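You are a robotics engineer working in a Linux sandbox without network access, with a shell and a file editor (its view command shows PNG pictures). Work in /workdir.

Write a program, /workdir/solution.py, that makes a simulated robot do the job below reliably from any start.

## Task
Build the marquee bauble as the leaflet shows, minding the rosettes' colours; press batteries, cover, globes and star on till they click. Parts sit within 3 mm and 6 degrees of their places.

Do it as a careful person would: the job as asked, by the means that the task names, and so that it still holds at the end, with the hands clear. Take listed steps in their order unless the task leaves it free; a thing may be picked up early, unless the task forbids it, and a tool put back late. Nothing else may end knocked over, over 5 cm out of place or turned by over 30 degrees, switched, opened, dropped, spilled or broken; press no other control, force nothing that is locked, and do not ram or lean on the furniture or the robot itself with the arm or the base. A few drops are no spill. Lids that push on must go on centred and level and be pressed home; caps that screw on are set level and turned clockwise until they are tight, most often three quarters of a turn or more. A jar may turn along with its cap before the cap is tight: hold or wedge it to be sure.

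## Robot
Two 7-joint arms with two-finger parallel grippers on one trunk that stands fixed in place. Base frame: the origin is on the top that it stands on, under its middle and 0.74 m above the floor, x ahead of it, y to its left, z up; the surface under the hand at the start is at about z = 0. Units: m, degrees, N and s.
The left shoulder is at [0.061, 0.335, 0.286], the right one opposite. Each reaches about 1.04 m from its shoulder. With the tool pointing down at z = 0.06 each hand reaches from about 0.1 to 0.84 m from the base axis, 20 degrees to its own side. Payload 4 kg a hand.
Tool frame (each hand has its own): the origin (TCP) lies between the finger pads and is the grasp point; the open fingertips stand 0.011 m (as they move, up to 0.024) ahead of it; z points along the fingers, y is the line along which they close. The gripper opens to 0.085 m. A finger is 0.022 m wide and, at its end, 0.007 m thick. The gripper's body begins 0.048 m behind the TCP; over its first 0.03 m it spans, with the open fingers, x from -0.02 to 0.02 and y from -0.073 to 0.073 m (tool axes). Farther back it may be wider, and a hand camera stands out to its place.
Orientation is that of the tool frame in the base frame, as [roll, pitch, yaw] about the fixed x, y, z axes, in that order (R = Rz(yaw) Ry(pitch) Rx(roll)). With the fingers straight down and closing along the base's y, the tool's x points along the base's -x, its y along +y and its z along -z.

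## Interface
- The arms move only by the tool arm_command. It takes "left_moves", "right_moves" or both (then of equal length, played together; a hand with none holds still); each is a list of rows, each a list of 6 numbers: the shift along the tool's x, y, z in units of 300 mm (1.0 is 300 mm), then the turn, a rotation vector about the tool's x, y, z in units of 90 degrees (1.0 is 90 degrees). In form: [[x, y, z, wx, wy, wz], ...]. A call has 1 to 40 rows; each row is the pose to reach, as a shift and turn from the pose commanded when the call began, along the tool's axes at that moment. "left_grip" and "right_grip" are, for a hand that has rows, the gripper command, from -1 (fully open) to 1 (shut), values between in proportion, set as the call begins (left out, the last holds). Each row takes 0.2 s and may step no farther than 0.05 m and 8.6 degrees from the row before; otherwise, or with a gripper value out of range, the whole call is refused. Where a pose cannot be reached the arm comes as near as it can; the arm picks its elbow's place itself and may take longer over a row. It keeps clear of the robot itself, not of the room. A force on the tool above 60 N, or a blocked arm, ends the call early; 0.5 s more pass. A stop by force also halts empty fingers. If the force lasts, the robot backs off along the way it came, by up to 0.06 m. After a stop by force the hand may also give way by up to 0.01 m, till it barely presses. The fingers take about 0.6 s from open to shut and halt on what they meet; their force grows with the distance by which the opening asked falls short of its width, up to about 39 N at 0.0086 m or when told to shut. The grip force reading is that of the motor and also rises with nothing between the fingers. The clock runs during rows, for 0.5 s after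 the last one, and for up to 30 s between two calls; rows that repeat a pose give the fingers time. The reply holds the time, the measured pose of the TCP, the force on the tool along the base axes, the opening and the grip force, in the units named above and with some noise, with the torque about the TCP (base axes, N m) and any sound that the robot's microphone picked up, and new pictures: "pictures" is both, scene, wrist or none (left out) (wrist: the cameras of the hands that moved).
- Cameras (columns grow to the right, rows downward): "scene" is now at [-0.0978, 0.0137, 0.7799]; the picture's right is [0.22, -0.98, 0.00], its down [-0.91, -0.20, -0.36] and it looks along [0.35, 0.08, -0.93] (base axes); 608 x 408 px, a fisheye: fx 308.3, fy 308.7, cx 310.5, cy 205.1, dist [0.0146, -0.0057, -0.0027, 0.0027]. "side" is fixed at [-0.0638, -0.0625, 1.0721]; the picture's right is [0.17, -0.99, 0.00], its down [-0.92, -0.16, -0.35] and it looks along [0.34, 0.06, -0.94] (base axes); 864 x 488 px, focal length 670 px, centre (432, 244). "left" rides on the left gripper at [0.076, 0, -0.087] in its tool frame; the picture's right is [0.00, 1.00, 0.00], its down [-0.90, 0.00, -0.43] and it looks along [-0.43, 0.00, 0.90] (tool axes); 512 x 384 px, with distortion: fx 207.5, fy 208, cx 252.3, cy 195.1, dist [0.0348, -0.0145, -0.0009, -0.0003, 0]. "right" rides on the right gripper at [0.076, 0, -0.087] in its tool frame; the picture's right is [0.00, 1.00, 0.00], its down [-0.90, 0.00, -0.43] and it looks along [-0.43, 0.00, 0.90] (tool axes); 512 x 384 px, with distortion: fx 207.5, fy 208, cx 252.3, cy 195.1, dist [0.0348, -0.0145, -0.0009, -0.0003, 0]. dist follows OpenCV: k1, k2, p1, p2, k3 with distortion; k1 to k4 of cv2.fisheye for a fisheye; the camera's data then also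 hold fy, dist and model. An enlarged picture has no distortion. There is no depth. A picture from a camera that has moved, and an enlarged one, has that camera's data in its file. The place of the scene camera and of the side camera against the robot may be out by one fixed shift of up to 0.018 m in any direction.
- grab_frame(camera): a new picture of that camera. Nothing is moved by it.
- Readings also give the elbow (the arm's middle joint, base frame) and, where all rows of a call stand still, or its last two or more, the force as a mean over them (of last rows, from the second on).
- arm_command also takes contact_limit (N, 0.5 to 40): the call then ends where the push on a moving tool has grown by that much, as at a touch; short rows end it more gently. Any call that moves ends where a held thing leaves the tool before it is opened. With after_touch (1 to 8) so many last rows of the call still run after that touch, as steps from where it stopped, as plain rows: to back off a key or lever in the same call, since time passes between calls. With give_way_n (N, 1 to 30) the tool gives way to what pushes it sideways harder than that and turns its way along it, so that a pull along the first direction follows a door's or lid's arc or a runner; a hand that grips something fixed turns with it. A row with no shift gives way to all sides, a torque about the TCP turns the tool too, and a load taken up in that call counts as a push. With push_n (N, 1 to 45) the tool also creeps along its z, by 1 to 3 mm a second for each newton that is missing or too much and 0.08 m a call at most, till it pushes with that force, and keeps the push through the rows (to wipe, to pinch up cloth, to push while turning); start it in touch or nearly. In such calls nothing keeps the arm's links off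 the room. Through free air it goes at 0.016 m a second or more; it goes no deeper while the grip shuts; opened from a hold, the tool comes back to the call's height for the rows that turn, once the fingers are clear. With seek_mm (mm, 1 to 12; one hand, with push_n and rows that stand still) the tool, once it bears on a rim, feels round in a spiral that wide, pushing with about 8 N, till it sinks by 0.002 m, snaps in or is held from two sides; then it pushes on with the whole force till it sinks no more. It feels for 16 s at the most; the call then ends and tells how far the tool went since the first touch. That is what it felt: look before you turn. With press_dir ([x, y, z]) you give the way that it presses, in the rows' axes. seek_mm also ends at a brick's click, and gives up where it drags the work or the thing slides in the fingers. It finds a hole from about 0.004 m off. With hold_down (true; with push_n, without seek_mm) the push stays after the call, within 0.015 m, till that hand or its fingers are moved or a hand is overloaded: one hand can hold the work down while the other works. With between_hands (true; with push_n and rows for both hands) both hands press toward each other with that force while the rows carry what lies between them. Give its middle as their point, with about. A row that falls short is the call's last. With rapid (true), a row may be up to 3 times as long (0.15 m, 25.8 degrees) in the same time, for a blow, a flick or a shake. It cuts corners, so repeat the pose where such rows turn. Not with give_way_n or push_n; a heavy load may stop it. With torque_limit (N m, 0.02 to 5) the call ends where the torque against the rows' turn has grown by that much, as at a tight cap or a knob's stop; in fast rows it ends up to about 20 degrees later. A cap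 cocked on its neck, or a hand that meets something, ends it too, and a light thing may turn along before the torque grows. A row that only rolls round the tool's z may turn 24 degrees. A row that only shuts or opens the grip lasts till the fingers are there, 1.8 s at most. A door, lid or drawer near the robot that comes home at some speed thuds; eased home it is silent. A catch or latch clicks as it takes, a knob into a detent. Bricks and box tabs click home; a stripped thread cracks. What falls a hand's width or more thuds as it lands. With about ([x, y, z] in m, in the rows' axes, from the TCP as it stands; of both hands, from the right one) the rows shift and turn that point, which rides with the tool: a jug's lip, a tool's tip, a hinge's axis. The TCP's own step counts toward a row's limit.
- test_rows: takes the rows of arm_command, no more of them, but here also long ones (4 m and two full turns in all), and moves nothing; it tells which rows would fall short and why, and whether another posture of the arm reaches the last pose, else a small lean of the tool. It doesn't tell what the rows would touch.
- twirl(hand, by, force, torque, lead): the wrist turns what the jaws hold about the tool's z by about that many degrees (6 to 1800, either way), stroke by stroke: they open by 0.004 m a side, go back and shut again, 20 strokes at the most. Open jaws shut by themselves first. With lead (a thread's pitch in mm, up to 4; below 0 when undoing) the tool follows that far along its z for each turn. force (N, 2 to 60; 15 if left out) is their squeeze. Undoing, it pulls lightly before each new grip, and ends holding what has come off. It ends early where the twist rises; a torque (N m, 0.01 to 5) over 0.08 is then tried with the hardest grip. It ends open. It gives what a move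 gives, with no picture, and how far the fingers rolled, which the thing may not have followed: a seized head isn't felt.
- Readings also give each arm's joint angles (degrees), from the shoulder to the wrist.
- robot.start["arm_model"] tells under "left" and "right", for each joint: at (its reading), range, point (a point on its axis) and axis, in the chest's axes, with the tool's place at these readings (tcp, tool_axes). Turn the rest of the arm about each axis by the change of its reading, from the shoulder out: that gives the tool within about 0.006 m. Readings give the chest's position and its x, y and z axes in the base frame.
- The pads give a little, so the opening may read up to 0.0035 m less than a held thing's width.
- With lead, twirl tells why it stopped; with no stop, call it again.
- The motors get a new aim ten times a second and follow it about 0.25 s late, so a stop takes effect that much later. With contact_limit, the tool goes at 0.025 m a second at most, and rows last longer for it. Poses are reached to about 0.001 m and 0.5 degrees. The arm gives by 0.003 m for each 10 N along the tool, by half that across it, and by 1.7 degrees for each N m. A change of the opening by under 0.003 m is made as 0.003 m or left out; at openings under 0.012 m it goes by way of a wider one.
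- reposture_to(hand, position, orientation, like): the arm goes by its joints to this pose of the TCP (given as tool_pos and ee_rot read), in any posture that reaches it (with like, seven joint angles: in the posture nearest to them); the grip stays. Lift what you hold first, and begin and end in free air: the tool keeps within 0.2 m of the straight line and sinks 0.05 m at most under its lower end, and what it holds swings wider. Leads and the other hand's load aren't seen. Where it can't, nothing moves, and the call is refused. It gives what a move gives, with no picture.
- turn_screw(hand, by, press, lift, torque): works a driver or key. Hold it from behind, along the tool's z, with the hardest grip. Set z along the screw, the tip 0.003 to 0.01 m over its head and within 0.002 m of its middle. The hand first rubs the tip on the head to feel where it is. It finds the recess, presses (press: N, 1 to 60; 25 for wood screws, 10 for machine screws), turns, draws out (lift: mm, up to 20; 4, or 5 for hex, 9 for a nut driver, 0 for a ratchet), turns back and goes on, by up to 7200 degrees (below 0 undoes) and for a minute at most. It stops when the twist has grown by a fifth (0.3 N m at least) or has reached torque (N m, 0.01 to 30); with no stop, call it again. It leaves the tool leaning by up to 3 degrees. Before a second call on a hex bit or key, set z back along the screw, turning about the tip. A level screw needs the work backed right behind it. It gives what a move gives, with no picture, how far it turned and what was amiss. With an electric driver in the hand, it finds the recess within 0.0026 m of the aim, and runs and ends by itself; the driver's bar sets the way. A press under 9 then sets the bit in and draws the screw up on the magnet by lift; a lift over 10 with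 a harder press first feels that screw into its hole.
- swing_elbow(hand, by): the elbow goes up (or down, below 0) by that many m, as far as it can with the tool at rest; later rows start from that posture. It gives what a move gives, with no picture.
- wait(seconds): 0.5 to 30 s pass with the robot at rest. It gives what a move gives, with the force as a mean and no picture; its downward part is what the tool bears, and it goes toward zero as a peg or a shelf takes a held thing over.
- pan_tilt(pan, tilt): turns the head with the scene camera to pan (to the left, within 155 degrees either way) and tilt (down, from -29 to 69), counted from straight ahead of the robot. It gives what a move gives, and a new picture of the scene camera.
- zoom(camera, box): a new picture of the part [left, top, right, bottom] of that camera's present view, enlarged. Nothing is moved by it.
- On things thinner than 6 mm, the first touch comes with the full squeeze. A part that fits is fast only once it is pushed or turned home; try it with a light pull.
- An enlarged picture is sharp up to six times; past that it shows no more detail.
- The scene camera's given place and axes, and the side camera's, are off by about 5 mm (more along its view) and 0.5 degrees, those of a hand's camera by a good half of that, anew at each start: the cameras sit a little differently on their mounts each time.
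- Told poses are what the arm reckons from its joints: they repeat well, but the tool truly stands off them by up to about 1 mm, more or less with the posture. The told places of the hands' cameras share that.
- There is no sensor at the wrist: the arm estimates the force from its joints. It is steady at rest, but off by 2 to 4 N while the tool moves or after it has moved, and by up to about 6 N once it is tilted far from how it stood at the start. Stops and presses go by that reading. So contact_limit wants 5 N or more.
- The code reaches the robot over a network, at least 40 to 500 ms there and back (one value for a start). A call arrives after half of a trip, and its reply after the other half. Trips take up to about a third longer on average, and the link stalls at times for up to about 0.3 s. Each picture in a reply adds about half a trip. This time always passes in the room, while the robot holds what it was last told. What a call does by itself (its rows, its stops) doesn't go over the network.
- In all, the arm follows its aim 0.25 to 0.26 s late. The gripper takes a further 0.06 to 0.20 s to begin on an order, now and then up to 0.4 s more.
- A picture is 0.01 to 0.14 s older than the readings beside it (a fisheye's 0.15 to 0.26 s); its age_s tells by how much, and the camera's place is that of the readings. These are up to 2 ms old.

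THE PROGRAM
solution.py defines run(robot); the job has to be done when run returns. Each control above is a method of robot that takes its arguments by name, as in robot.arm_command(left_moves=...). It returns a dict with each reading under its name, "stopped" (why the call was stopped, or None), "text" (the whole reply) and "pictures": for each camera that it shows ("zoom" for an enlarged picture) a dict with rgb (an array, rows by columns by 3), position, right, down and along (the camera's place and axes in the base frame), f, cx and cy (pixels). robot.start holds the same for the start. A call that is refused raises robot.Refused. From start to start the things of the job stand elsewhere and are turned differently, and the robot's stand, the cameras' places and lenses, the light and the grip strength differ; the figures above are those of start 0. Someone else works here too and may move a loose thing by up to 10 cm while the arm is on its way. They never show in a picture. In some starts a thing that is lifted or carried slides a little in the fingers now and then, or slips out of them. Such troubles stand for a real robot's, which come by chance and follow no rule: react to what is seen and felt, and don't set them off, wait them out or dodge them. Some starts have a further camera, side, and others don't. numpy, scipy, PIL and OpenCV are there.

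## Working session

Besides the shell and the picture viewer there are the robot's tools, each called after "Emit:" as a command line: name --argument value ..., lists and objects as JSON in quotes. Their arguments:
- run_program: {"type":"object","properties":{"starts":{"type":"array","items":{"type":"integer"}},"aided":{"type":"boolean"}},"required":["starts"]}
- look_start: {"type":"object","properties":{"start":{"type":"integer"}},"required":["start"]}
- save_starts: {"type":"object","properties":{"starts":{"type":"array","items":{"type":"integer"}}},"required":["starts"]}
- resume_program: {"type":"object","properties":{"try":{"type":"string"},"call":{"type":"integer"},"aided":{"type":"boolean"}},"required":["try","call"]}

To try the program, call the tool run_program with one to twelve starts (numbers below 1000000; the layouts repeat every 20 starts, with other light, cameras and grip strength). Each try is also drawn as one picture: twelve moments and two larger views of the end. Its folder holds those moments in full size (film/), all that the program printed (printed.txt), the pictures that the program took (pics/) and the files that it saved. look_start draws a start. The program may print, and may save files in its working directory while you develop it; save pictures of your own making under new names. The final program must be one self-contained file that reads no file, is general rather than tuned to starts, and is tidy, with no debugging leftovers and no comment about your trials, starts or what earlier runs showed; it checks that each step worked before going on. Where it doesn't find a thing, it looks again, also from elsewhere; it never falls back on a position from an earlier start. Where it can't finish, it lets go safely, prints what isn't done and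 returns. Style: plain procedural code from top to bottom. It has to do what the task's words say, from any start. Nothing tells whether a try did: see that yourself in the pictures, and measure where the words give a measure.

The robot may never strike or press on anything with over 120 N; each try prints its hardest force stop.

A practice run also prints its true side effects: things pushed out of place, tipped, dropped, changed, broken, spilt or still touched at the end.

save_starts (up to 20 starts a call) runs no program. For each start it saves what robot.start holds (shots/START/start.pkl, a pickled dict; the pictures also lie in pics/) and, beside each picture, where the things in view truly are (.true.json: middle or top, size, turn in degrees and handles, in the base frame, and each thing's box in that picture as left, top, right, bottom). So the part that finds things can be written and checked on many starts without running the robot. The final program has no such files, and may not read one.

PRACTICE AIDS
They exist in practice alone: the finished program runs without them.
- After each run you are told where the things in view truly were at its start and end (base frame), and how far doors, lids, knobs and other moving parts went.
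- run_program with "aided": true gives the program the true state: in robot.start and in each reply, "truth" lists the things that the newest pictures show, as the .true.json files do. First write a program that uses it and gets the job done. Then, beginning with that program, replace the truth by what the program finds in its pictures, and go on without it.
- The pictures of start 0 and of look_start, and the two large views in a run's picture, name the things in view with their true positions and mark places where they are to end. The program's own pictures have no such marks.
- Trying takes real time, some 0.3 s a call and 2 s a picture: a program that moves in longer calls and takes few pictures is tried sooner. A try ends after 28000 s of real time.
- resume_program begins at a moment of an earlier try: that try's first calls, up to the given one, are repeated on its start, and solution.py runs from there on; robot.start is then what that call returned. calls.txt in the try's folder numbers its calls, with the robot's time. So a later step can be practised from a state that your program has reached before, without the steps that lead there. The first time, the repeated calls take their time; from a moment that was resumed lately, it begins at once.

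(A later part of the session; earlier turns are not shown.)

```bash
cd /workdir; ls -l --time-style=full-iso runs/00[89]*/printed.txt; cat runs/008*/printed.txt
```

```text
-rw-r--r-- 1 agent agent 1592 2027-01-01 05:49:20.023077781 +0000 runs/008_start0/printed.txt
-rw-r--r-- 1 agent agent 1607 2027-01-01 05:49:22.295077889 +0000 runs/008_start1/printed.txt
2.4 [ 0.   0.7 -0.4] 0.2 | 3.6 [0.2 0.4 0. ] 0.1 | 4.8 [ 0.2  0.4 -0.1] 0.1 | 6.0 [ 0.2  0.4 -0.1] 0.1
7.0 [-0.5  0.4  0.1] 0.0 | 8.2 [-0.5  0.1  0.3] 0.14 | 9.4 [-0.5  0.1  0.3] 0.14 | 10.7 [-0.5  0.1  0.3] 0.14
11.6 [-0.4  0.3  0.3] 0.14 | 12.8 [-0.4  0.3  0.4] 0.1 | 14.0 [-0.4  0.3  0.3] 0.1
14.9 [-0.3 -0.6  0.3] 0.1 | 16.2 [-0.3 -0.6  0.4] 0.1 | 17.5 [-0.3 -0.6  0.4] 0.1
18.4 [ 0.2 -0.6  0.4] 0.1 | 19.6 [ 0.2 -0.6  0.4] 0.1 | 20.9 [ 0.2 -0.6  0.4] 0.1
22.2 [-0.3  0.   0. ] 0.1 | 23.4 [-0.1  0.2  0.2] 0.14 | 24.7 [-0.2  0.2  0.2] 0.14
26.6 [-0.3  0.7  0.1] 0.1 | 27.8 [-0.2  0.6  0.3] 0.1 | 29.0 [-0.2  0.6  0.3] 0.14
30.2 [-0.1 -0.3  0.5] 0.22 | 31.4 [-0.4 -0.5 -0.2] 0.1 | 32.6 [-0.4 -0.5 -0.1] 0.1
34.1 [ 0.1  0.3 -0.4] 0.1 | 35.3 [0.3 0.3 0.1] 0.14 | 36.5 [0.2 0.3 0. ] 0.1
39.1 [ 0.1  0.7 -0.5] 0.28 | 40.3 [ 0.   0.8 -0.6] 0.22 | 41.5 [ 0.   0.8 -0.6] 0.22
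43.8 r  [ 300.2 -299.5  149.5] [179.7, 0.1, -179.9] F [1.1, -1.9, -0.3] op 0.0852 0.1  
46.0 r  [ 300.  -299.5  150.4] [179.9, 0.0, 59.5] F [-1.2, -1.7, 1.2] op 0.0852 0.0  
48.6 r  [ 567.4 -315.8  150.8] [-180.0, -0.2, 140.1] F [-0.7, -1.3, 0.6] op 0.0852 0.0  
49.8 r  [ 567.4 -315.7  150.7] [-180.0, -0.3, 140.1] F [-0.8, -1.6, 0.6] op 0.0852 0.0  
51.0 r  [ 567.4 -315.7  150.7] [-180.0, -0.3, 140.1] F [-0.7, -1.6, 0.6] op 0.0852 0.0  
['stopped', 'text', 'taken', 'pictures'] [ 0.5084 -0.2672  0.2369] [ 0.3265 -0.2727 -0.905 ]
['stopped', 'text', 'taken', 'pictures'] [ 0.5084 -0.2672  0.2369] [ 0.3265 -0.2727 -0.905 ]
['stopped', 'text', 'taken', 'pictures'] [ 0.5084 -0.2671  0.2369] [ 0.3265 -0.2727 -0.905 ]
3.1 [ 0.6 -0.5  0.1] 0.32 | 4.5 [ 0.6 -0.6  0. ] 0.32 | 5.9 [ 0.6 -0.6  0. ] 0.32 | 7.3 [ 0.6 -0.6  0. ] 0.32
8.3 [ 0.3 -1.   0.5] 0.22 | 9.7 [ 0.4 -0.8  1. ] 0.32 | 11.1 [ 0.4 -0.8  1. ] 0.32 | 12.5 [ 0.4 -0.8  1. ] 0.32
14.4 [ 0.3  0.4 -0.1] 0.33 | 15.8 [ 0.2  0.4 -0.2] 0.32 | 17.2 [ 0.2  0.4 -0.2] 0.32
18.2 [ 0.2 -0.2 -0.2] 0.32 | 19.6 [ 0.2 -0.1 -0.2] 0.32 | 21.0 [ 0.2 -0.2 -0.2] 0.32
22.1 [-0.2 -0.1 -0.1] 0.32 | 23.4 [-0.2 -0.2 -0.1] 0.32 | 24.8 [-0.2 -0.2 -0.1] 0.32
26.3 [-0.1  0.1  0. ] 0.32 | 27.7 [-0.1  0.   0.4] 0.32 | 29.1 [-0.1  0.   0.4] 0.32
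31.1 [ 0.1  0.3 -0.5] 0.3 | 32.5 [ 0.2  0.2 -0.2] 0.32 | 33.9 [ 0.2  0.2 -0.2] 0.32
35.2 [-0.1 -0.4 -0.1] 0.24 | 36.6 [ 0.1 -0.1  0.4] 0.22 | 38.0 [ 0.  -0.1  0.4] 0.22
39.6 [-0.1  0.3 -0.1] 0.1 | 41.0 [0.1 0.3 0.3] 0.2 | 42.4 [0.1 0.3 0.3] 0.22
45.1 [-0.1  0.  -0.4] 0.22 | 46.5 [ 0.   0.2 -0.3] 0.14 | 47.8 [ 0.   0.2 -0.3] 0.14
50.1 r  [ 300.8 -299.8  150.3] [179.8, 0.2, -179.8] F [-0.4, 1.8, -0.2] op 0.0851 0.0  
52.3 r  [ 300.6 -299.7  149.9] [179.8, -0.1, 59.7] F [-0.8, 1.5, 1.4] op 0.0851 0.1  
54.7 r  [ 567.9 -315.4  149.5] [-179.9, -0.1, 140.2] F [-0.6, 2.7, -0.1] op 0.0851 0.1  
56.1 r  [ 567.7 -315.8  150. ] [179.9, 0.0, 140.1] F [-0.1, 2.1, 0.5] op 0.0851 0.1  
57.5 r  [ 567.7 -315.8  149.9] [179.9, 0.0, 140.1] F [-0.3, 2.1, 0.4] op 0.0851 0.0  
['stopped', 'text', 'taken', 'pictures'] [ 0.5082 -0.2672  0.2359] [ 0.3321 -0.2739 -0.9026]
['stopped', 'text', 'taken', 'pictures'] [ 0.5082 -0.2672  0.2359] [ 0.3321 -0.2739 -0.9026]
['stopped', 'text', 'taken', 'pictures'] [ 0.5082 -0.2672  0.2359] [ 0.3321 -0.2739 -0.9026]
```

```bash
cd /workdir; mkdir -p my/src; cat > my/src/a_head.py <<'E'
"""Builds the marquee bauble: batteries, cover, insert, rosettes, globes and star, in the leaflet's order."""
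import cv2
import numpy as np
from scipy.ndimage import map_coordinates
from scipy.optimize import least_squares
from scipy.spatial.transform import Rotation

MM = 0.001
UP = np.array([0.0, 0.0, 1.0])
HANDS = ("left", "right")

# The robot.
SHOULDER = {"left": np.array([0.061, 0.335, 0.286]), "right": np.array([0.061, -0.335, 0.286])}
SIDE = {"left": 1, "right": -1}
WRIST_BEHIND_TCP = 0.31
WRIST_REACH = (0.248, 0.715)
CAMERA_IN_TOOL = np.array([0.076, 0.0, -0.0865])
CAMERA_AXES_IN_TOOL = np.array([[0.0, -0.903, -0.43], [1.0, 0.0, 0.0], [0.0, -0.43, 0.903]])
FULL_OPENING = 0.085

# What the program knows at the moment; filled in as it goes.
aim = {}        # hand -> commanded pose of the TCP
latest = {}     # the newest readings
lens = {}       # camera -> correction of its told place and axes
E
cat > my/src/b_geom.py <<'E'


# ---------------------------------------------------------------- geometry

def unit(vector):
    return vector / np.linalg.norm(vector, axis=-1, keepdims=True)


def wrap(angle, period=360.0):
    return (angle + period / 2) % period - period / 2


def heading(vector):
    return np.degrees(np.arctan2(vector[1], vector[0]))


def level(angle):
    """The level unit vector with that heading."""
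    return np.array([np.cos(np.radians(angle)), np.sin(np.radians(angle)), 0.0])


def turn(vector):
    """The rotation matrix of a rotation vector in degrees."""
    return Rotation.from_rotvec(vector, degrees=True).as_matrix()


def turn_vector(matrix):
    return Rotation.from_matrix(matrix).as_rotvec(degrees=True)


def frame(position, axes=None):
    """A pose as a 4 x 4 matrix."""
    pose = np.eye(4)
    pose[:3, 3] = position
    if axes is not None:
        pose[:3, :3] = axes
    return pose


def apply(pose, points):
    return np.asarray(points) @ pose[:3, :3].T + pose[:3, 3]


def shifted(pose, shift):
    return frame(shift) @ pose


def leaning(lean):
    """The rotation that tips the vertical towards the level vector lean, by its length in degrees."""
    return turn([-lean[1], lean[0], 0.0])


def lean_of(axis):
    """The lean that tips the vertical onto this axis."""
    sine = np.hypot(axis[0], axis[1])
    return axis[:2] / max(sine, 1e-9) * np.degrees(np.arctan2(sine, axis[2]))


def tool_axes(yaw, lean=(0.0, 0.0)):
    """Fingers down, the camera on the side that yaw points to, the wrist leaning towards lean."""
    return leaning(lean) @ np.column_stack([level(yaw), level(yaw - 90), -UP])


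def yaw_and_lean(pose):
    lean = lean_of(-pose[:3, 2])
    return heading(leaning(lean).T @ pose[:3, 0]), lean


def wrist_of(pose):
    return pose[:3, 3] - WRIST_BEHIND_TCP * pose[:3, 2]


def fingertip(opening):
    """How far the fingertips stand ahead of the TCP."""
    return np.interp(opening, [0, 0.015, 0.027, 0.042, 0.06, 0.085], [24, 24, 23.5, 22, 19, 11]) * MM
E
cat > my/src/c_motion.py <<'E'


# ---------------------------------------------------------------- moving

def measured(hand):
    axes = Rotation.from_euler("xyz", latest[hand + "_ee_rot"], degrees=True).as_matrix()
    return frame(latest[hand + "_tool_pos"], axes)


def opening(hand):
    return latest[hand + "_opening"]


def twist(hand, pose):
    """About what the last joint reads at this pose."""
    bearing = heading(wrist_of(pose) - SHOULDER[hand])
    return wrap(SIDE[hand] * (bearing - yaw_and_lean(pose)[0]) - 20)


def within_reach(hand, pose):
    return WRIST_REACH[0] <= np.linalg.norm(wrist_of(pose) - SHOULDER[hand]) <= WRIST_REACH[1]


def leaned_into_reach(hand, point, yaw, ahead):
    """The most upright pose within reach that has the point so far ahead of the TCP."""
    outward = unit((point - SHOULDER[hand])[:2])
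    for angle in sorted(range(-40, 41), key=abs):
        axes = tool_axes(yaw, outward * angle)
        pose = frame(point - ahead * axes[:, 2], axes)
        if within_reach(hand, pose):
            return pose
    return None


def stretch(start, goal, step, sweep, extra_turn=0.0):
    """Poses from start to goal, at most step apart and turning by at most sweep."""
    yaw, lean = yaw_and_lean(start)
    goal_yaw, goal_lean = yaw_and_lean(goal)
    yaw_change = wrap(goal_yaw - yaw) + extra_turn
    shift = goal[:3, 3] - start[:3, 3]
    angle = abs(yaw_change) + np.linalg.norm(goal_lean - lean)
    count = int(max(1, np.ceil(np.linalg.norm(shift) / step), np.ceil(angle / sweep)))
    return [frame(start[:3, 3] + part * shift, tool_axes(yaw + part * yaw_change, lean + part * (goal_lean - lean)))
            for part in np.arange(1, count + 1) / count]


def route(hand, goal):
    """A way through free air that keeps the wrist off the shoulder and its last joint off the stops."""
    start = aim[hand]
    now = latest[hand + "_joint angles"][6]
    bearings = [heading(wrist_of(pose) - SHOULDER[hand]) for pose in (start, goal)]
    yaw_change = wrap(yaw_and_lean(goal)[0] - yaw_and_lean(start)[0])
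    then = now + wrap(twist(hand, start) - now) + SIDE[hand] * (wrap(bearings[1] - bearings[0]) - yaw_change)
    poses = stretch(start, goal, 0.05, 15.0, SIDE[hand] * (then - wrap(then)))
    for pose in poses[:-1]:
        gap = wrist_of(pose) - SHOULDER[hand]
        least = np.sqrt(max(WRIST_REACH[0] ** 2 - gap[2] ** 2, 0.0))
        pose[:2, 3] += unit(gap[:2]) * max(0.0, least - np.linalg.norm(gap[:2]))
    return poses


def as_rows(start, poses):
    rows, before = [], np.zeros(3)
    for pose in poses:
        step = np.linalg.inv(start) @ pose
        vector = turn_vector(step[:3, :3])
        other = vector - 360 * vector / max(np.linalg.norm(vector), 1e-9)
        before = other if np.linalg.norm(other - before) < np.linalg.norm(vector - before) - 90 else vector
        rows.append([float(value) for value in np.concatenate([step[:3, 3] / 0.3, before / 90])])
    return rows


def can_follow(robot, hand, poses):
    sparse = poses[::-1][::1 + len(poses) // 40][::-1]
    return "fall short" not in robot.test_rows(**{hand + "_moves": as_rows(aim[hand], sparse)})["text"]


def play(robot, hand, poses, width=None, **options):
    """One arm_command through these poses; keeps track of the commanded pose."""
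    start, goal = aim[hand], poses[-1]
    if width is not None:
        options[hand + "_grip"] = float(np.clip(1 - 2 * width / FULL_OPENING, -1, 1))
    reply = robot.arm_command(**{hand + "_moves": as_rows(start, poses)}, **options)
    latest.update(reply)
    now = measured(hand)
    way = goal[:3, 3] - start[:3, 3]
    if reply["stopped"] and "row's line" in reply["stopped"] and np.linalg.norm(way) > MM:
        aim[hand] = frame(start[:3, 3] + unit(way) * ((now - start)[:3, 3] @ unit(way)), goal[:3, :3])
    elif reply["stopped"]:
        aim[hand] = now
    else:
        aim[hand] = goal
    return reply


def off_by(hand, pose):
    """How far the tool stands from a pose, in metres and degrees."""
    gap = np.linalg.inv(pose) @ measured(hand)
    return np.linalg.norm(gap[:3, 3]), np.linalg.norm(turn_vector(gap[:3, :3]))


def follow(robot, hand, poses, width=None, **options):
    """Plays a way of any length and comes to rest; False if the tool did not get there."""
    poses = poses + poses[-1:]
    while poses:
        turned = np.cumsum([np.linalg.norm(turn_vector(a[:3, :3].T @ b[:3, :3]))
                            for a, b in zip([aim[hand]] + poses, poses)])
        count = min(40, np.searchsorted(turned, 170.0))
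        if play(robot, hand, poses[:count], width, **options)["stopped"]:
            return False
        poses = poses[count:]
    distance, angle = off_by(hand, aim[hand])
    if distance > 2 * MM or angle > 1.2:
        aim[hand] = measured(hand)
        return False
    return True


def move(robot, hand, goal, width=None, step=0.03):
    """Goes straight to a pose nearby."""
    return any(follow(robot, hand, stretch(aim[hand], goal, step, 8.0), width) for _ in range(2))


def travel(robot, hand, goal, width=None):
    """Goes to a pose in free air, by the joints if there is no smooth way."""
    for _ in range(2):
        if follow(robot, hand, route(hand, goal), width, rapid=True):
            return True
    angles = Rotation.from_matrix(goal[:3, :3]).as_euler("xyz", degrees=True)
    try:
        latest.update(robot.reposture_to(hand=hand, position=goal[:3, 3].tolist(), orientation=angles.tolist()))
    except robot.Refused:
        return False
    aim[hand] = measured(hand)
    return off_by(hand, goal)[0] < 5 * MM


def set_grip(robot, hand, width):
    play(robot, hand, [aim[hand]], width)


def parking(hand):
    return frame([0.33, SIDE[hand] * 0.50, 0.30], tool_axes(-SIDE[hand] * 90))
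E
cat > my/src/d_camera.py <<'E'


# ---------------------------------------------------------------- pictures

def camera_axes(picture):
    left, _, right = np.linalg.svd(np.column_stack([picture["right"], picture["down"], picture["along"]]))
    return left @ right


def plain_pixels(picture, camera_pose, points):
    """Where points lie in a camera's plain picture, well enough to aim a zoom."""
    x, y, z = apply(np.linalg.inv(camera_pose), points).T
    radius = np.maximum(np.hypot(x, y), 1e-9)
    angle = np.arctan2(radius, z)
    bent = angle if picture.get("model") == "fisheye" else np.tan(np.minimum(angle, 1.2))
    return picture["f"] * np.column_stack([x, y]) * (bent / radius)[:, None] + [picture["cx"], picture["cy"]]


def zoom_on(robot, camera, points, margin):
    """An enlarged picture that shows these points with a margin around them."""
    plain = plains[camera]
    if camera in HANDS:
        camera_pose = measured(camera) @ frame(CAMERA_IN_TOOL, CAMERA_AXES_IN_TOOL)
    else:
        camera_pose = frame(plain["position"], camera_axes(plain))
    points = np.atleast_2d(points)
    pixels = plain_pixels(plain, camera_pose, points)
    size = np.array(plain["rgb"].shape[1::-1], float)
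    half = np.ptp(pixels, axis=0) / 2 + plain["f"] * margin / np.linalg.norm(points.mean(0) - camera_pose[:3, 3])
    shape = size if camera in HANDS else np.full(2, size[0])
    half = np.minimum(shape * max(np.max(half / shape), 1 / 12), size / 2)
    middle = np.clip((pixels.min(0) + pixels.max(0)) / 2, half, size - half)
    box = [int(round(value)) for value in np.concatenate([middle - half, middle + half])]
    picture = robot.zoom(camera=camera, box=box)["pictures"]["zoom"]
    return dict(picture, camera=camera, tool=measured(camera) if camera in HANDS else None,
                opening=opening(camera) if camera in HANDS else None)


def turn_head(robot, pan, tilt):
    reply = robot.pan_tilt(pan=pan, tilt=tilt)
    latest.update(reply)
    plains["scene"] = reply["pictures"]["scene"]


def looking_at(point, distance, yaw, lean=(0.0, 0.0)):
    """The tool's pose that has the point in the middle of its camera's picture."""
    axes = tool_axes(yaw, lean)
    return frame(point - axes @ (CAMERA_IN_TOOL + distance * CAMERA_AXES_IN_TOOL[:, 2]), axes)
E
echo 'plains = {}     # camera -> its newest plain picture' >> my/src/a_head.py
cat > my/collect.py <<'E'
import pickle
def run(robot):
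    latest.update(robot.start); plains.update(robot.start['pictures'])
    D={}
    for h in HANDS: aim[h]=measured(h)
    for h in HANDS: travel(robot,h,parking(h))
    turn_head(robot,0,62); D['plain']=plains['scene']
    truth=latest['truth']
    if isinstance(truth,dict): truth=truth['things']
    D['truth']=truth
    ty=np.mean([t['centre'][1] for t in truth if t['name']=='paper rosette'])+0.2508
    for i,y in enumerate((0.36,0,-0.36)):
        D[f'tile{i}']=zoom_on(robot,'scene',[[x,y+dy,0.01] for x in (0.06,0.64) for dy in (-0.22,0.22)],0.02)
    D['leaf']=zoom_on(robot,'scene',[[0.60,ty-0.07,0.08]],0.15)
    T=np.array([0.353,ty,0.025]); ring=[T+0.06*level(30+60*k) for k in range(6)]
    def hover(h,t,name,margin,yaw):
        P=np.array(t['centre']); pose=leaned_into_reach(h,P,yaw,0.10)
        if pose is None or not can_follow(robot,h,route(h,pose)): print('no reach',name,P); return
        if not travel(robot,h,pose,0.06): print('travel failed',name)
        D[name]=zoom_on(robot,h,P,margin); D[name]['truth']=t; D[name]['q']=latest[h+'_joint angles']
    for h in HANDS:
        s=-SIDE[h]
        for i,(yaw,lean) in enumerate(((180,(0,0)),(100,20*level(s*-80)[:2]),(20,(0,0)))):
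            if not travel(robot,h,looking_at(T,0.21,s*yaw,lean),0.085): print('cal travel',h,i)
            D[f'cal_{h}{i}']=zoom_on(robot,h,ring,0.02); D[f'cal_{h}{i}']['q']=latest[h+'_joint angles']
        if h=='left':
            hover(h,dict(centre=[0.478,ty,0.025]),'box',0.05,-90)
            hover(h,dict(centre=[0.44,ty+0.14,0.02]),'cover',0.08,-170)
            for t in truth:
                if t['name']=='plaid insert': hover(h,t,'insert',0.10,-120)
            for i,t in enumerate([t for t in truth if t['name']=='battery']): hover(h,t,f'bat{i}',0.04,-90)
            for t in truth:
                if t['name']=='glitter star': hover(h,t,'star',0.045,-40)
        else:
            for i,t in enumerate([t for t in truth if t['name']=='paper rosette'][:3]): hover(h,t,f'ros{i}',0.04,90)
            for i,t in enumerate([t for t in truth if t['name']=='light globe']): hover(h,t,f'globe{i}',0.04,90)
        if h=='left': travel(robot,h,parking(h))
    pickle.dump(D,open('data.pkl','wb'))
E
cat my/src/[a-d]_*.py my/collect.py > solution.py
```

```text
(no output)
```

Emit:
run_program --starts '[0,2,4,5,7,10,12,15,16,17]' --aided true

```text
start 0: the program ran to its end; ended at 66 s after 65 calls; force stops 0; side effects: none; picture: runs/009_start0/film.png
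truly, at the start (base frame, m): plaid insert middle [0.44, 0.363, 0.019], turned -140.0 degrees; paper rosette middle [0.477, -0.19, 0.016], turned -90.0 degrees; paper rosette middle [0.402, -0.265, 0.016], turned -90.0 degrees; paper rosette middle [0.477, -0.34, 0.016], turned -90.0 degrees; paper rosette middle [0.402, -0.34, 0.016], turned -90.0 degrees; paper rosette middle [0.477, -0.265, 0.016], turned -90.0 degrees; paper rosette middle [0.402, -0.19, 0.016], turned -90.0 degrees; light globe middle [0.368, -0.142, 0.019], turned 1.0 degrees; light globe middle [0.435, -0.438, 0.013], turned -112.0 degrees; light globe middle [0.252, -0.144, 0.019], turned -176.0 degrees; light globe middle [0.311, -0.408, 0.019], turned 171.0 degrees; light globe middle [0.302, -0.343, 0.019], turned -144.0 degrees; light globe middle [0.316, -0.195, 0.019], turned -78.0 degrees; glitter star middle [0.136, 0.206, 0.007], turned -148.0 degrees; battery middle [0.273, 0.32, 0.013], turned -90.0 degrees; battery middle [0.273, 0.23, 0.013], turned -90.0 degrees
truly, at the end (base frame, m): plaid insert middle [0.44, 0.363, 0.019], turned -140.0 degrees; paper rosette middle [0.477, -0.19, 0.016], turned -90.0 degrees; paper rosette middle [0.402, -0.265, 0.016], turned -90.0 degrees; paper rosette middle [0.477, -0.34, 0.016], turned -90.0 degrees; paper rosette middle [0.402, -0.34, 0.016], turned -90.0 degrees; paper rosette middle [0.477, -0.265, 0.016], turned -90.0 degrees; paper rosette middle [0.402, -0.19, 0.016], turned -90.0 degrees; light globe middle [0.368, -0.142, 0.019], turned 1.0 degrees; light globe middle [0.435, -0.438, 0.013], turned -112.0 degrees; light globe middle [0.252, -0.144, 0.019], turned -176.0 degrees; light globe middle [0.311, -0.408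, 0.019], turned 171.0 degrees; light globe middle [0.302, -0.343, 0.019], turned -144.0 degrees; light globe middle [0.316, -0.195, 0.019], turned -78.0 degrees; glitter star middle [0.136, 0.206, 0.007], turned -148.0 degrees; battery middle [0.273, 0.32, 0.013], turned -90.0 degrees; battery middle [0.273, 0.23, 0.013], turned -90.0 degrees

start 2: the program ran to its end; ended at 66 s after 66 calls; force stops 0; side effects: none; picture: runs/009_start2/film.png
truly, at the start (base frame, m): plaid insert middle [0.407, 0.211, 0.023], turned -90.0 degrees; paper rosette middle [0.477, -0.29, 0.016], turned -90.0 degrees; paper rosette middle [0.402, -0.365, 0.016], turned -90.0 degrees; paper rosette middle [0.477, -0.44, 0.016], turned -90.0 degrees; paper rosette middle [0.402, -0.44, 0.016], turned -90.0 degrees; paper rosette middle [0.477, -0.365, 0.016], turned -90.0 degrees; paper rosette middle [0.402, -0.29, 0.016], turned -90.0 degrees; light globe middle [0.252, -0.274, 0.019], turned -174.0 degrees; light globe middle [0.275, -0.399, 0.019], turned 3.0 degrees; light globe middle [0.415, -0.509, 0.019], turned 22.0 degrees; light globe middle [0.24, -0.327, 0.019], turned 68.0 degrees; light globe middle [0.31, -0.532, 0.012], turned -97.0 degrees; light globe middle [0.249, -0.471, 0.019], turned 142.0 degrees; glitter star middle [0.147, 0.132, 0.007], turned 96.0 degrees; battery middle [0.273, 0.22, 0.013], turned -90.0 degrees; battery middle [0.273, 0.13, 0.013], turned -90.0 degrees
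truly, at the end (base frame, m): plaid insert middle [0.407, 0.211, 0.023], turned -90.0 degrees; paper rosette middle [0.477, -0.29, 0.016], turned -90.0 degrees; paper rosette middle [0.402, -0.365, 0.016], turned -90.0 degrees; paper rosette middle [0.477, -0.44, 0.016], turned -90.0 degrees; paper rosette middle [0.402, -0.44, 0.016], turned -90.0 degrees; paper rosette middle [0.477, -0.365, 0.016], turned -90.0 degrees; paper rosette middle [0.402, -0.29, 0.016], turned -90.0 degrees; light globe middle [0.252, -0.274, 0.019], turned -174.0 degrees; light globe middle [0.275, -0.399, 0.019], turned 3.0 degrees; light globe middle [0.415, -0.509, 0.019], turned 22.0 degrees; light globe middle [0.24, -0.327, 0.019], turned 68.0 degrees; light globe middle [0.31, -0.532, 0.012], turned -97.0 degrees; light globe middle [0.249, -0.471, 0.019], turned 142.0 degrees; glitter star middle [0.147, 0.132, 0.007], turned 96.0 degrees; battery middle [0.273, 0.22, 0.013], turned -90.0 degrees; battery middle [0.273, 0.13, 0.013], turned -90.0 degrees

start 4: the program ran to its end; ended at 77 s after 65 calls; force stops 0; side effects: none; picture: runs/009_start4/film.png
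truly, at the start (base frame, m): plaid insert middle [0.446, 0.359, 0.019], turned 46.0 degrees; paper rosette middle [0.477, -0.19, 0.016], turned -90.0 degrees; paper rosette middle [0.402, -0.265, 0.016], turned -90.0 degrees; paper rosette middle [0.477, -0.34, 0.016], turned -90.0 degrees; paper rosette middle [0.402, -0.34, 0.016], turned -90.0 degrees; paper rosette middle [0.477, -0.265, 0.016], turned -90.0 degrees; paper rosette middle [0.402, -0.19, 0.016], turned -90.0 degrees; light globe middle [0.317, -0.272, 0.018], turned -57.0 degrees; light globe middle [0.359, -0.426, 0.013], turned -119.0 degrees; light globe middle [0.545, -0.328, 0.013], turned -26.0 degrees; light globe middle [0.215, -0.412, 0.012], turned 148.0 degrees; light globe middle [0.442, -0.398, 0.018], turned -108.0 degrees; light globe middle [0.294, -0.369, 0.018], turned -154.0 degrees; glitter star middle [0.115, 0.139, 0.007], turned -140.0 degrees; battery middle [0.273, 0.32, 0.013], turned -90.0 degrees; battery middle [0.273, 0.23, 0.013], turned -90.0 degrees
truly, at the end (base frame, m): plaid insert middle [0.446, 0.359, 0.019], turned 46.0 degrees; paper rosette middle [0.477, -0.19, 0.016], turned -90.0 degrees; paper rosette middle [0.402, -0.265, 0.016], turned -90.0 degrees; paper rosette middle [0.477, -0.34, 0.016], turned -90.0 degrees; paper rosette middle [0.402, -0.34, 0.016], turned -90.0 degrees; paper rosette middle [0.477, -0.265, 0.016], turned -90.0 degrees; paper rosette middle [0.402, -0.19, 0.016], turned -90.0 degrees; light globe middle [0.317, -0.272, 0.018], turned -57.0 degrees; light globe middle [0.359, -0.426, 0.013], turned -119.0 degrees; light globe middle [0.545, -0.328, 0.013], turned -26.0 degrees; light globe middle [0.215, -0.412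, 0.012], turned 148.0 degrees; light globe middle [0.442, -0.398, 0.018], turned -108.0 degrees; light globe middle [0.294, -0.369, 0.018], turned -154.0 degrees; glitter star middle [0.115, 0.139, 0.007], turned -140.0 degrees; battery middle [0.273, 0.32, 0.013], turned -90.0 degrees; battery middle [0.273, 0.23, 0.013], turned -90.0 degrees

start 5: the program ran to its end; ended at 79 s after 66 calls; force stops 0; side effects: none; picture: runs/009_start5/film.png
truly, at the start (base frame, m): plaid insert middle [0.442, 0.269, 0.018], turned 60.0 degrees; paper rosette middle [0.477, -0.29, 0.016], turned -90.0 degrees; paper rosette middle [0.402, -0.365, 0.016], turned -90.0 degrees; paper rosette middle [0.477, -0.44, 0.016], turned -90.0 degrees; paper rosette middle [0.402, -0.44, 0.016], turned -90.0 degrees; paper rosette middle [0.477, -0.365, 0.016], turned -90.0 degrees; paper rosette middle [0.402, -0.29, 0.016], turned -90.0 degrees; light globe middle [0.542, -0.418, 0.012], turned 18.0 degrees; light globe middle [0.566, -0.506, 0.012], turned -50.0 degrees; light globe middle [0.249, -0.251, 0.018], turned -161.0 degrees; light globe middle [0.311, -0.354, 0.019], turned -1.0 degrees; light globe middle [0.22, -0.39, 0.012], turned 158.0 degrees; light globe middle [0.314, -0.255, 0.018], turned -49.0 degrees; glitter star middle [0.196, -0.036, 0.007], turned 136.0 degrees; battery middle [0.273, 0.22, 0.013], turned -90.0 degrees; battery middle [0.273, 0.13, 0.013], turned -90.0 degrees
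truly, at the end (base frame, m): plaid insert middle [0.442, 0.269, 0.018], turned 60.0 degrees; paper rosette middle [0.477, -0.29, 0.016], turned -90.0 degrees; paper rosette middle [0.402, -0.365, 0.016], turned -90.0 degrees; paper rosette middle [0.477, -0.44, 0.016], turned -90.0 degrees; paper rosette middle [0.402, -0.44, 0.016], turned -90.0 degrees; paper rosette middle [0.477, -0.365, 0.016], turned -90.0 degrees; paper rosette middle [0.402, -0.29, 0.016], turned -90.0 degrees; light globe middle [0.542, -0.418, 0.012], turned 18.0 degrees; light globe middle [0.566, -0.506, 0.012], turned -50.0 degrees; light globe middle [0.249, -0.251, 0.018], turned -161.0 degrees; light globe middle [0.311, -0.354, 0.019], turned -1.0 degrees; light globe middle [0.22, -0.39, 0.012], turned 158.0 degrees; light globe middle [0.314, -0.255, 0.018], turned -49.0 degrees; glitter star middle [0.196, -0.036, 0.007], turned 136.0 degrees; battery middle [0.273, 0.22, 0.013], turned -90.0 degrees; battery middle [0.273, 0.13, 0.013], turned -90.0 degrees

start 7: the program ran to its end; ended at 76 s after 65 calls; force stops 0; side effects: none; picture: runs/009_start7/film.png
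truly, at the start (base frame, m): plaid insert middle [0.407, 0.486, 0.018], turned -2.0 degrees; paper rosette middle [0.477, -0.09, 0.016], turned -90.0 degrees; paper rosette middle [0.402, -0.165, 0.016], turned -90.0 degrees; paper rosette middle [0.477, -0.24, 0.016], turned -90.0 degrees; paper rosette middle [0.402, -0.24, 0.016], turned -90.0 degrees; paper rosette middle [0.477, -0.165, 0.016], turned -90.0 degrees; paper rosette middle [0.402, -0.09, 0.016], turned -90.0 degrees; light globe middle [0.251, -0.066, 0.018], turned 91.0 degrees; light globe middle [0.223, 0.046, 0.014], turned 163.0 degrees; light globe middle [0.324, -0.124, 0.018], turned 18.0 degrees; light globe middle [0.268, -0.159, 0.018], turned 47.0 degrees; light globe middle [0.268, -0.272, 0.018], turned 103.0 degrees; light globe middle [0.336, -0.299, 0.018], turned -67.0 degrees; glitter star middle [0.332, 0.322, 0.013], turned 49.0 degrees; battery middle [0.273, 0.42, 0.013], turned -90.0 degrees; battery middle [0.273, 0.33, 0.013], turned -90.0 degrees
truly, at the end (base frame, m): plaid insert middle [0.407, 0.486, 0.018], turned -2.0 degrees; paper rosette middle [0.477, -0.09, 0.016], turned -90.0 degrees; paper rosette middle [0.402, -0.165, 0.016], turned -90.0 degrees; paper rosette middle [0.477, -0.24, 0.016], turned -90.0 degrees; paper rosette middle [0.402, -0.24, 0.016], turned -90.0 degrees; paper rosette middle [0.477, -0.165, 0.016], turned -90.0 degrees; paper rosette middle [0.402, -0.09, 0.016], turned -90.0 degrees; light globe middle [0.251, -0.066, 0.018], turned 91.0 degrees; light globe middle [0.223, 0.046, 0.014], turned 163.0 degrees; light globe middle [0.324, -0.124, 0.018], turned 18.0 degrees; light globe middle [0.268, -0.159, 0.018], turned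 47.0 degrees; light globe middle [0.268, -0.272, 0.018], turned 103.0 degrees; light globe middle [0.336, -0.299, 0.018], turned -67.0 degrees; glitter star middle [0.332, 0.322, 0.013], turned 49.0 degrees; battery middle [0.273, 0.42, 0.013], turned -90.0 degrees; battery middle [0.273, 0.33, 0.013], turned -90.0 degrees

start 10: the program ran to its end; ended at 56 s after 65 calls; force stops 0; side effects: none; picture: runs/009_start10/film.png
truly, at the start (base frame, m): plaid insert middle [0.477, 0.34, 0.021], turned 66.0 degrees; paper rosette middle [0.477, -0.19, 0.016], turned -90.0 degrees; paper rosette middle [0.402, -0.265, 0.016], turned -90.0 degrees; paper rosette middle [0.477, -0.34, 0.016], turned -90.0 degrees; paper rosette middle [0.402, -0.34, 0.016], turned -90.0 degrees; paper rosette middle [0.477, -0.265, 0.016], turned -90.0 degrees; paper rosette middle [0.402, -0.19, 0.016], turned -90.0 degrees; light globe middle [0.297, -0.371, 0.019], turned -77.0 degrees; light globe middle [0.224, -0.4, 0.014], turned -172.0 degrees; light globe middle [0.216, -0.22, 0.013], turned 172.0 degrees; light globe middle [0.418, -0.43, 0.013], turned -79.0 degrees; light globe middle [0.203, -0.083, 0.012], turned -122.0 degrees; light globe middle [0.316, -0.298, 0.019], turned -145.0 degrees; glitter star middle [0.12, -0.006, 0.007], turned -35.0 degrees; battery middle [0.273, 0.32, 0.013], turned -90.0 degrees; battery middle [0.273, 0.23, 0.013], turned -90.0 degrees
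truly, at the end (base frame, m): plaid insert middle [0.477, 0.34, 0.021], turned 66.0 degrees; paper rosette middle [0.477, -0.19, 0.016], turned -90.0 degrees; paper rosette middle [0.402, -0.265, 0.016], turned -90.0 degrees; paper rosette middle [0.477, -0.34, 0.016], turned -90.0 degrees; paper rosette middle [0.402, -0.34, 0.016], turned -90.0 degrees; paper rosette middle [0.477, -0.265, 0.016], turned -90.0 degrees; paper rosette middle [0.402, -0.19, 0.016], turned -90.0 degrees; light globe middle [0.297, -0.371, 0.019], turned -77.0 degrees; light globe middle [0.224, -0.4, 0.014], turned -172.0 degrees; light globe middle [0.216, -0.22, 0.013], turned 172.0 degrees; light globe middle [0.418, -0.43, 0.013], turned -79.0 degrees; light globe middle [0.203, -0.083, 0.012], turned -122.0 degrees; light globe middle [0.316, -0.298, 0.019], turned -145.0 degrees; glitter star middle [0.12, -0.006, 0.007], turned -35.0 degrees; battery middle [0.273, 0.32, 0.013], turned -90.0 degrees; battery middle [0.273, 0.23, 0.013], turned -90.0 degrees

start 12: the program ran to its end; ended at 75 s after 66 calls; force stops 0; side effects: none; picture: runs/009_start12/film.png
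truly, at the start (base frame, m): plaid insert middle [0.456, 0.325, 0.022], turned 89.0 degrees; paper rosette middle [0.477, -0.19, 0.016], turned -90.0 degrees; paper rosette middle [0.402, -0.265, 0.016], turned -90.0 degrees; paper rosette middle [0.477, -0.34, 0.016], turned -90.0 degrees; paper rosette middle [0.402, -0.34, 0.016], turned -90.0 degrees; paper rosette middle [0.477, -0.265, 0.016], turned -90.0 degrees; paper rosette middle [0.402, -0.19, 0.016], turned -90.0 degrees; light globe middle [0.349, -0.142, 0.019], turned -175.0 degrees; light globe middle [0.291, -0.157, 0.019], turned 120.0 degrees; light globe middle [0.374, -0.396, 0.019], turned -108.0 degrees; light globe middle [0.239, -0.227, 0.019], turned -105.0 degrees; light globe middle [0.549, -0.329, 0.012], turned -81.0 degrees; light globe middle [0.224, -0.361, 0.014], turned 149.0 degrees; glitter star middle [0.14, 0.032, 0.007], turned -130.0 degrees; battery middle [0.273, 0.32, 0.013], turned -90.0 degrees; battery middle [0.273, 0.23, 0.013], turned -90.0 degrees
truly, at the end (base frame, m): plaid insert middle [0.456, 0.325, 0.022], turned 89.0 degrees; paper rosette middle [0.477, -0.19, 0.016], turned -90.0 degrees; paper rosette middle [0.402, -0.265, 0.016], turned -90.0 degrees; paper rosette middle [0.477, -0.34, 0.016], turned -90.0 degrees; paper rosette middle [0.402, -0.34, 0.016], turned -90.0 degrees; paper rosette middle [0.477, -0.265, 0.016], turned -90.0 degrees; paper rosette middle [0.402, -0.19, 0.016], turned -90.0 degrees; light globe middle [0.349, -0.142, 0.019], turned -175.0 degrees; light globe middle [0.291, -0.157, 0.019], turned 120.0 degrees; light globe middle [0.374, -0.396, 0.019], turned -108.0 degrees; light globe middle [0.239, -0.227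, 0.019], turned -105.0 degrees; light globe middle [0.549, -0.329, 0.012], turned -81.0 degrees; light globe middle [0.224, -0.361, 0.014], turned 149.0 degrees; glitter star middle [0.14, 0.032, 0.007], turned -130.0 degrees; battery middle [0.273, 0.32, 0.013], turned -90.0 degrees; battery middle [0.273, 0.23, 0.013], turned -90.0 degrees

start 15: the program ran to its end; ended at 65 s after 65 calls; force stops 0; side effects: none; picture: runs/009_start15/film.png
truly, at the start (base frame, m): plaid insert middle [0.418, 0.447, 0.02], turned 170.0 degrees; paper rosette middle [0.477, -0.09, 0.016], turned -90.0 degrees; paper rosette middle [0.402, -0.165, 0.016], turned -90.0 degrees; paper rosette middle [0.477, -0.24, 0.016], turned -90.0 degrees; paper rosette middle [0.402, -0.24, 0.016], turned -90.0 degrees; paper rosette middle [0.477, -0.165, 0.016], turned -90.0 degrees; paper rosette middle [0.402, -0.09, 0.016], turned -90.0 degrees; light globe middle [0.218, 0.028, 0.012], turned 131.0 degrees; light globe middle [0.345, -0.075, 0.018], turned -174.0 degrees; light globe middle [0.351, -0.273, 0.018], turned -18.0 degrees; light globe middle [0.541, -0.282, 0.013], turned -40.0 degrees; light globe middle [0.278, -0.212, 0.018], turned 17.0 degrees; light globe middle [0.274, -0.284, 0.018], turned 101.0 degrees; glitter star middle [0.172, 0.368, 0.007], turned -148.0 degrees; battery middle [0.273, 0.42, 0.013], turned -90.0 degrees; battery middle [0.273, 0.33, 0.013], turned -90.0 degrees
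truly, at the end (base frame, m): plaid insert middle [0.418, 0.447, 0.02], turned 170.0 degrees; paper rosette middle [0.477, -0.09, 0.016], turned -90.0 degrees; paper rosette middle [0.402, -0.165, 0.016], turned -90.0 degrees; paper rosette middle [0.477, -0.24, 0.016], turned -90.0 degrees; paper rosette middle [0.402, -0.24, 0.016], turned -90.0 degrees; paper rosette middle [0.477, -0.165, 0.016], turned -90.0 degrees; paper rosette middle [0.402, -0.09, 0.016], turned -90.0 degrees; light globe middle [0.218, 0.028, 0.012], turned 131.0 degrees; light globe middle [0.345, -0.075, 0.018], turned -174.0 degrees; light globe middle [0.351, -0.273, 0.018], turned -18.0 degrees; light globe middle [0.541, -0.282, 0.013], turned -40.0 degrees; light globe middle [0.278, -0.212, 0.018], turned 17.0 degrees; light globe middle [0.274, -0.284, 0.018], turned 101.0 degrees; glitter star middle [0.172, 0.368, 0.007], turned -148.0 degrees; battery middle [0.273, 0.42, 0.013], turned -90.0 degrees; battery middle [0.273, 0.33, 0.013], turned -90.0 degrees

start 16: the program ran to its end; ended at 82 s after 66 calls; force stops 0; side effects: none; picture: runs/009_start16/film.png
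truly, at the start (base frame, m): plaid insert middle [0.436, 0.245, 0.02], turned -115.0 degrees; paper rosette middle [0.477, -0.29, 0.016], turned -90.0 degrees; paper rosette middle [0.402, -0.365, 0.016], turned -90.0 degrees; paper rosette middle [0.477, -0.44, 0.016], turned -90.0 degrees; paper rosette middle [0.402, -0.44, 0.016], turned -90.0 degrees; paper rosette middle [0.477, -0.365, 0.016], turned -90.0 degrees; paper rosette middle [0.402, -0.29, 0.016], turned -90.0 degrees; light globe middle [0.542, -0.406, 0.013], turned -57.0 degrees; light globe middle [0.373, -0.503, 0.019], turned 22.0 degrees; light globe middle [0.528, -0.48, 0.019], turned -112.0 degrees; light globe middle [0.25, -0.332, 0.019], turned 14.0 degrees; light globe middle [0.295, -0.24, 0.019], turned 82.0 degrees; light globe middle [0.348, -0.416, 0.019], turned -127.0 degrees; glitter star middle [0.22, 0.126, 0.009], turned 87.0 degrees; battery middle [0.273, 0.22, 0.013], turned -90.0 degrees; battery middle [0.273, 0.13, 0.013], turned -90.0 degrees
truly, at the end (base frame, m): plaid insert middle [0.436, 0.245, 0.02], turned -115.0 degrees; paper rosette middle [0.477, -0.29, 0.016], turned -90.0 degrees; paper rosette middle [0.402, -0.365, 0.016], turned -90.0 degrees; paper rosette middle [0.477, -0.44, 0.016], turned -90.0 degrees; paper rosette middle [0.402, -0.44, 0.016], turned -90.0 degrees; paper rosette middle [0.477, -0.365, 0.016], turned -90.0 degrees; paper rosette middle [0.402, -0.29, 0.016], turned -90.0 degrees; light globe middle [0.542, -0.406, 0.013], turned -57.0 degrees; light globe middle [0.373, -0.503, 0.019], turned 22.0 degrees; light globe middle [0.528, -0.48, 0.019], turned -112.0 degrees; light globe middle [0.25, -0.332, 0.019], turned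 14.0 degrees; light globe middle [0.295, -0.24, 0.019], turned 82.0 degrees; light globe middle [0.348, -0.416, 0.019], turned -127.0 degrees; glitter star middle [0.22, 0.126, 0.009], turned 87.0 degrees; battery middle [0.273, 0.22, 0.013], turned -90.0 degrees; battery middle [0.273, 0.13, 0.013], turned -90.0 degrees

start 17: the program ran to its end; ended at 65 s after 65 calls; force stops 0; side effects: none; picture: runs/009_start17/film.png
truly, at the start (base frame, m): plaid insert middle [0.464, 0.336, 0.021], turned 177.0 degrees; paper rosette middle [0.477, -0.19, 0.016], turned -90.0 degrees; paper rosette middle [0.402, -0.265, 0.016], turned -90.0 degrees; paper rosette middle [0.477, -0.34, 0.016], turned -90.0 degrees; paper rosette middle [0.402, -0.34, 0.016], turned -90.0 degrees; paper rosette middle [0.477, -0.265, 0.016], turned -90.0 degrees; paper rosette middle [0.402, -0.19, 0.016], turned -90.0 degrees; light globe middle [0.219, -0.259, 0.012], turned 161.0 degrees; light globe middle [0.268, -0.401, 0.018], turned -34.0 degrees; light globe middle [0.542, -0.333, 0.013], turned -31.0 degrees; light globe middle [0.333, -0.391, 0.018], turned 6.0 degrees; light globe middle [0.428, -0.399, 0.018], turned -43.0 degrees; light globe middle [0.346, -0.234, 0.019], turned -15.0 degrees; glitter star middle [0.09, 0.088, 0.007], turned 165.0 degrees; battery middle [0.273, 0.32, 0.013], turned -90.0 degrees; battery middle [0.273, 0.23, 0.013], turned -90.0 degrees
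truly, at the end (base frame, m): plaid insert middle [0.464, 0.336, 0.021], turned 177.0 degrees; paper rosette middle [0.477, -0.19, 0.016], turned -90.0 degrees; paper rosette middle [0.402, -0.265, 0.016], turned -90.0 degrees; paper rosette middle [0.477, -0.34, 0.016], turned -90.0 degrees; paper rosette middle [0.402, -0.34, 0.016], turned -90.0 degrees; paper rosette middle [0.477, -0.265, 0.016], turned -90.0 degrees; paper rosette middle [0.402, -0.19, 0.016], turned -90.0 degrees; light globe middle [0.219, -0.259, 0.012], turned 161.0 degrees; light globe middle [0.268, -0.401, 0.018], turned -34.0 degrees; light globe middle [0.542, -0.333, 0.013], turned -31.0 degrees; light globe middle [0.333, -0.391, 0.018], turned 6.0 degrees; light globe middle [0.428, -0.399, 0.018], turned -43.0 degrees; light globe middle [0.346, -0.234, 0.019], turned -15.0 degrees; glitter star middle [0.09, 0.088, 0.007], turned 165.0 degrees; battery middle [0.273, 0.32, 0.013], turned -90.0 degrees; battery middle [0.273, 0.23, 0.013], turned -90.0 degrees
```

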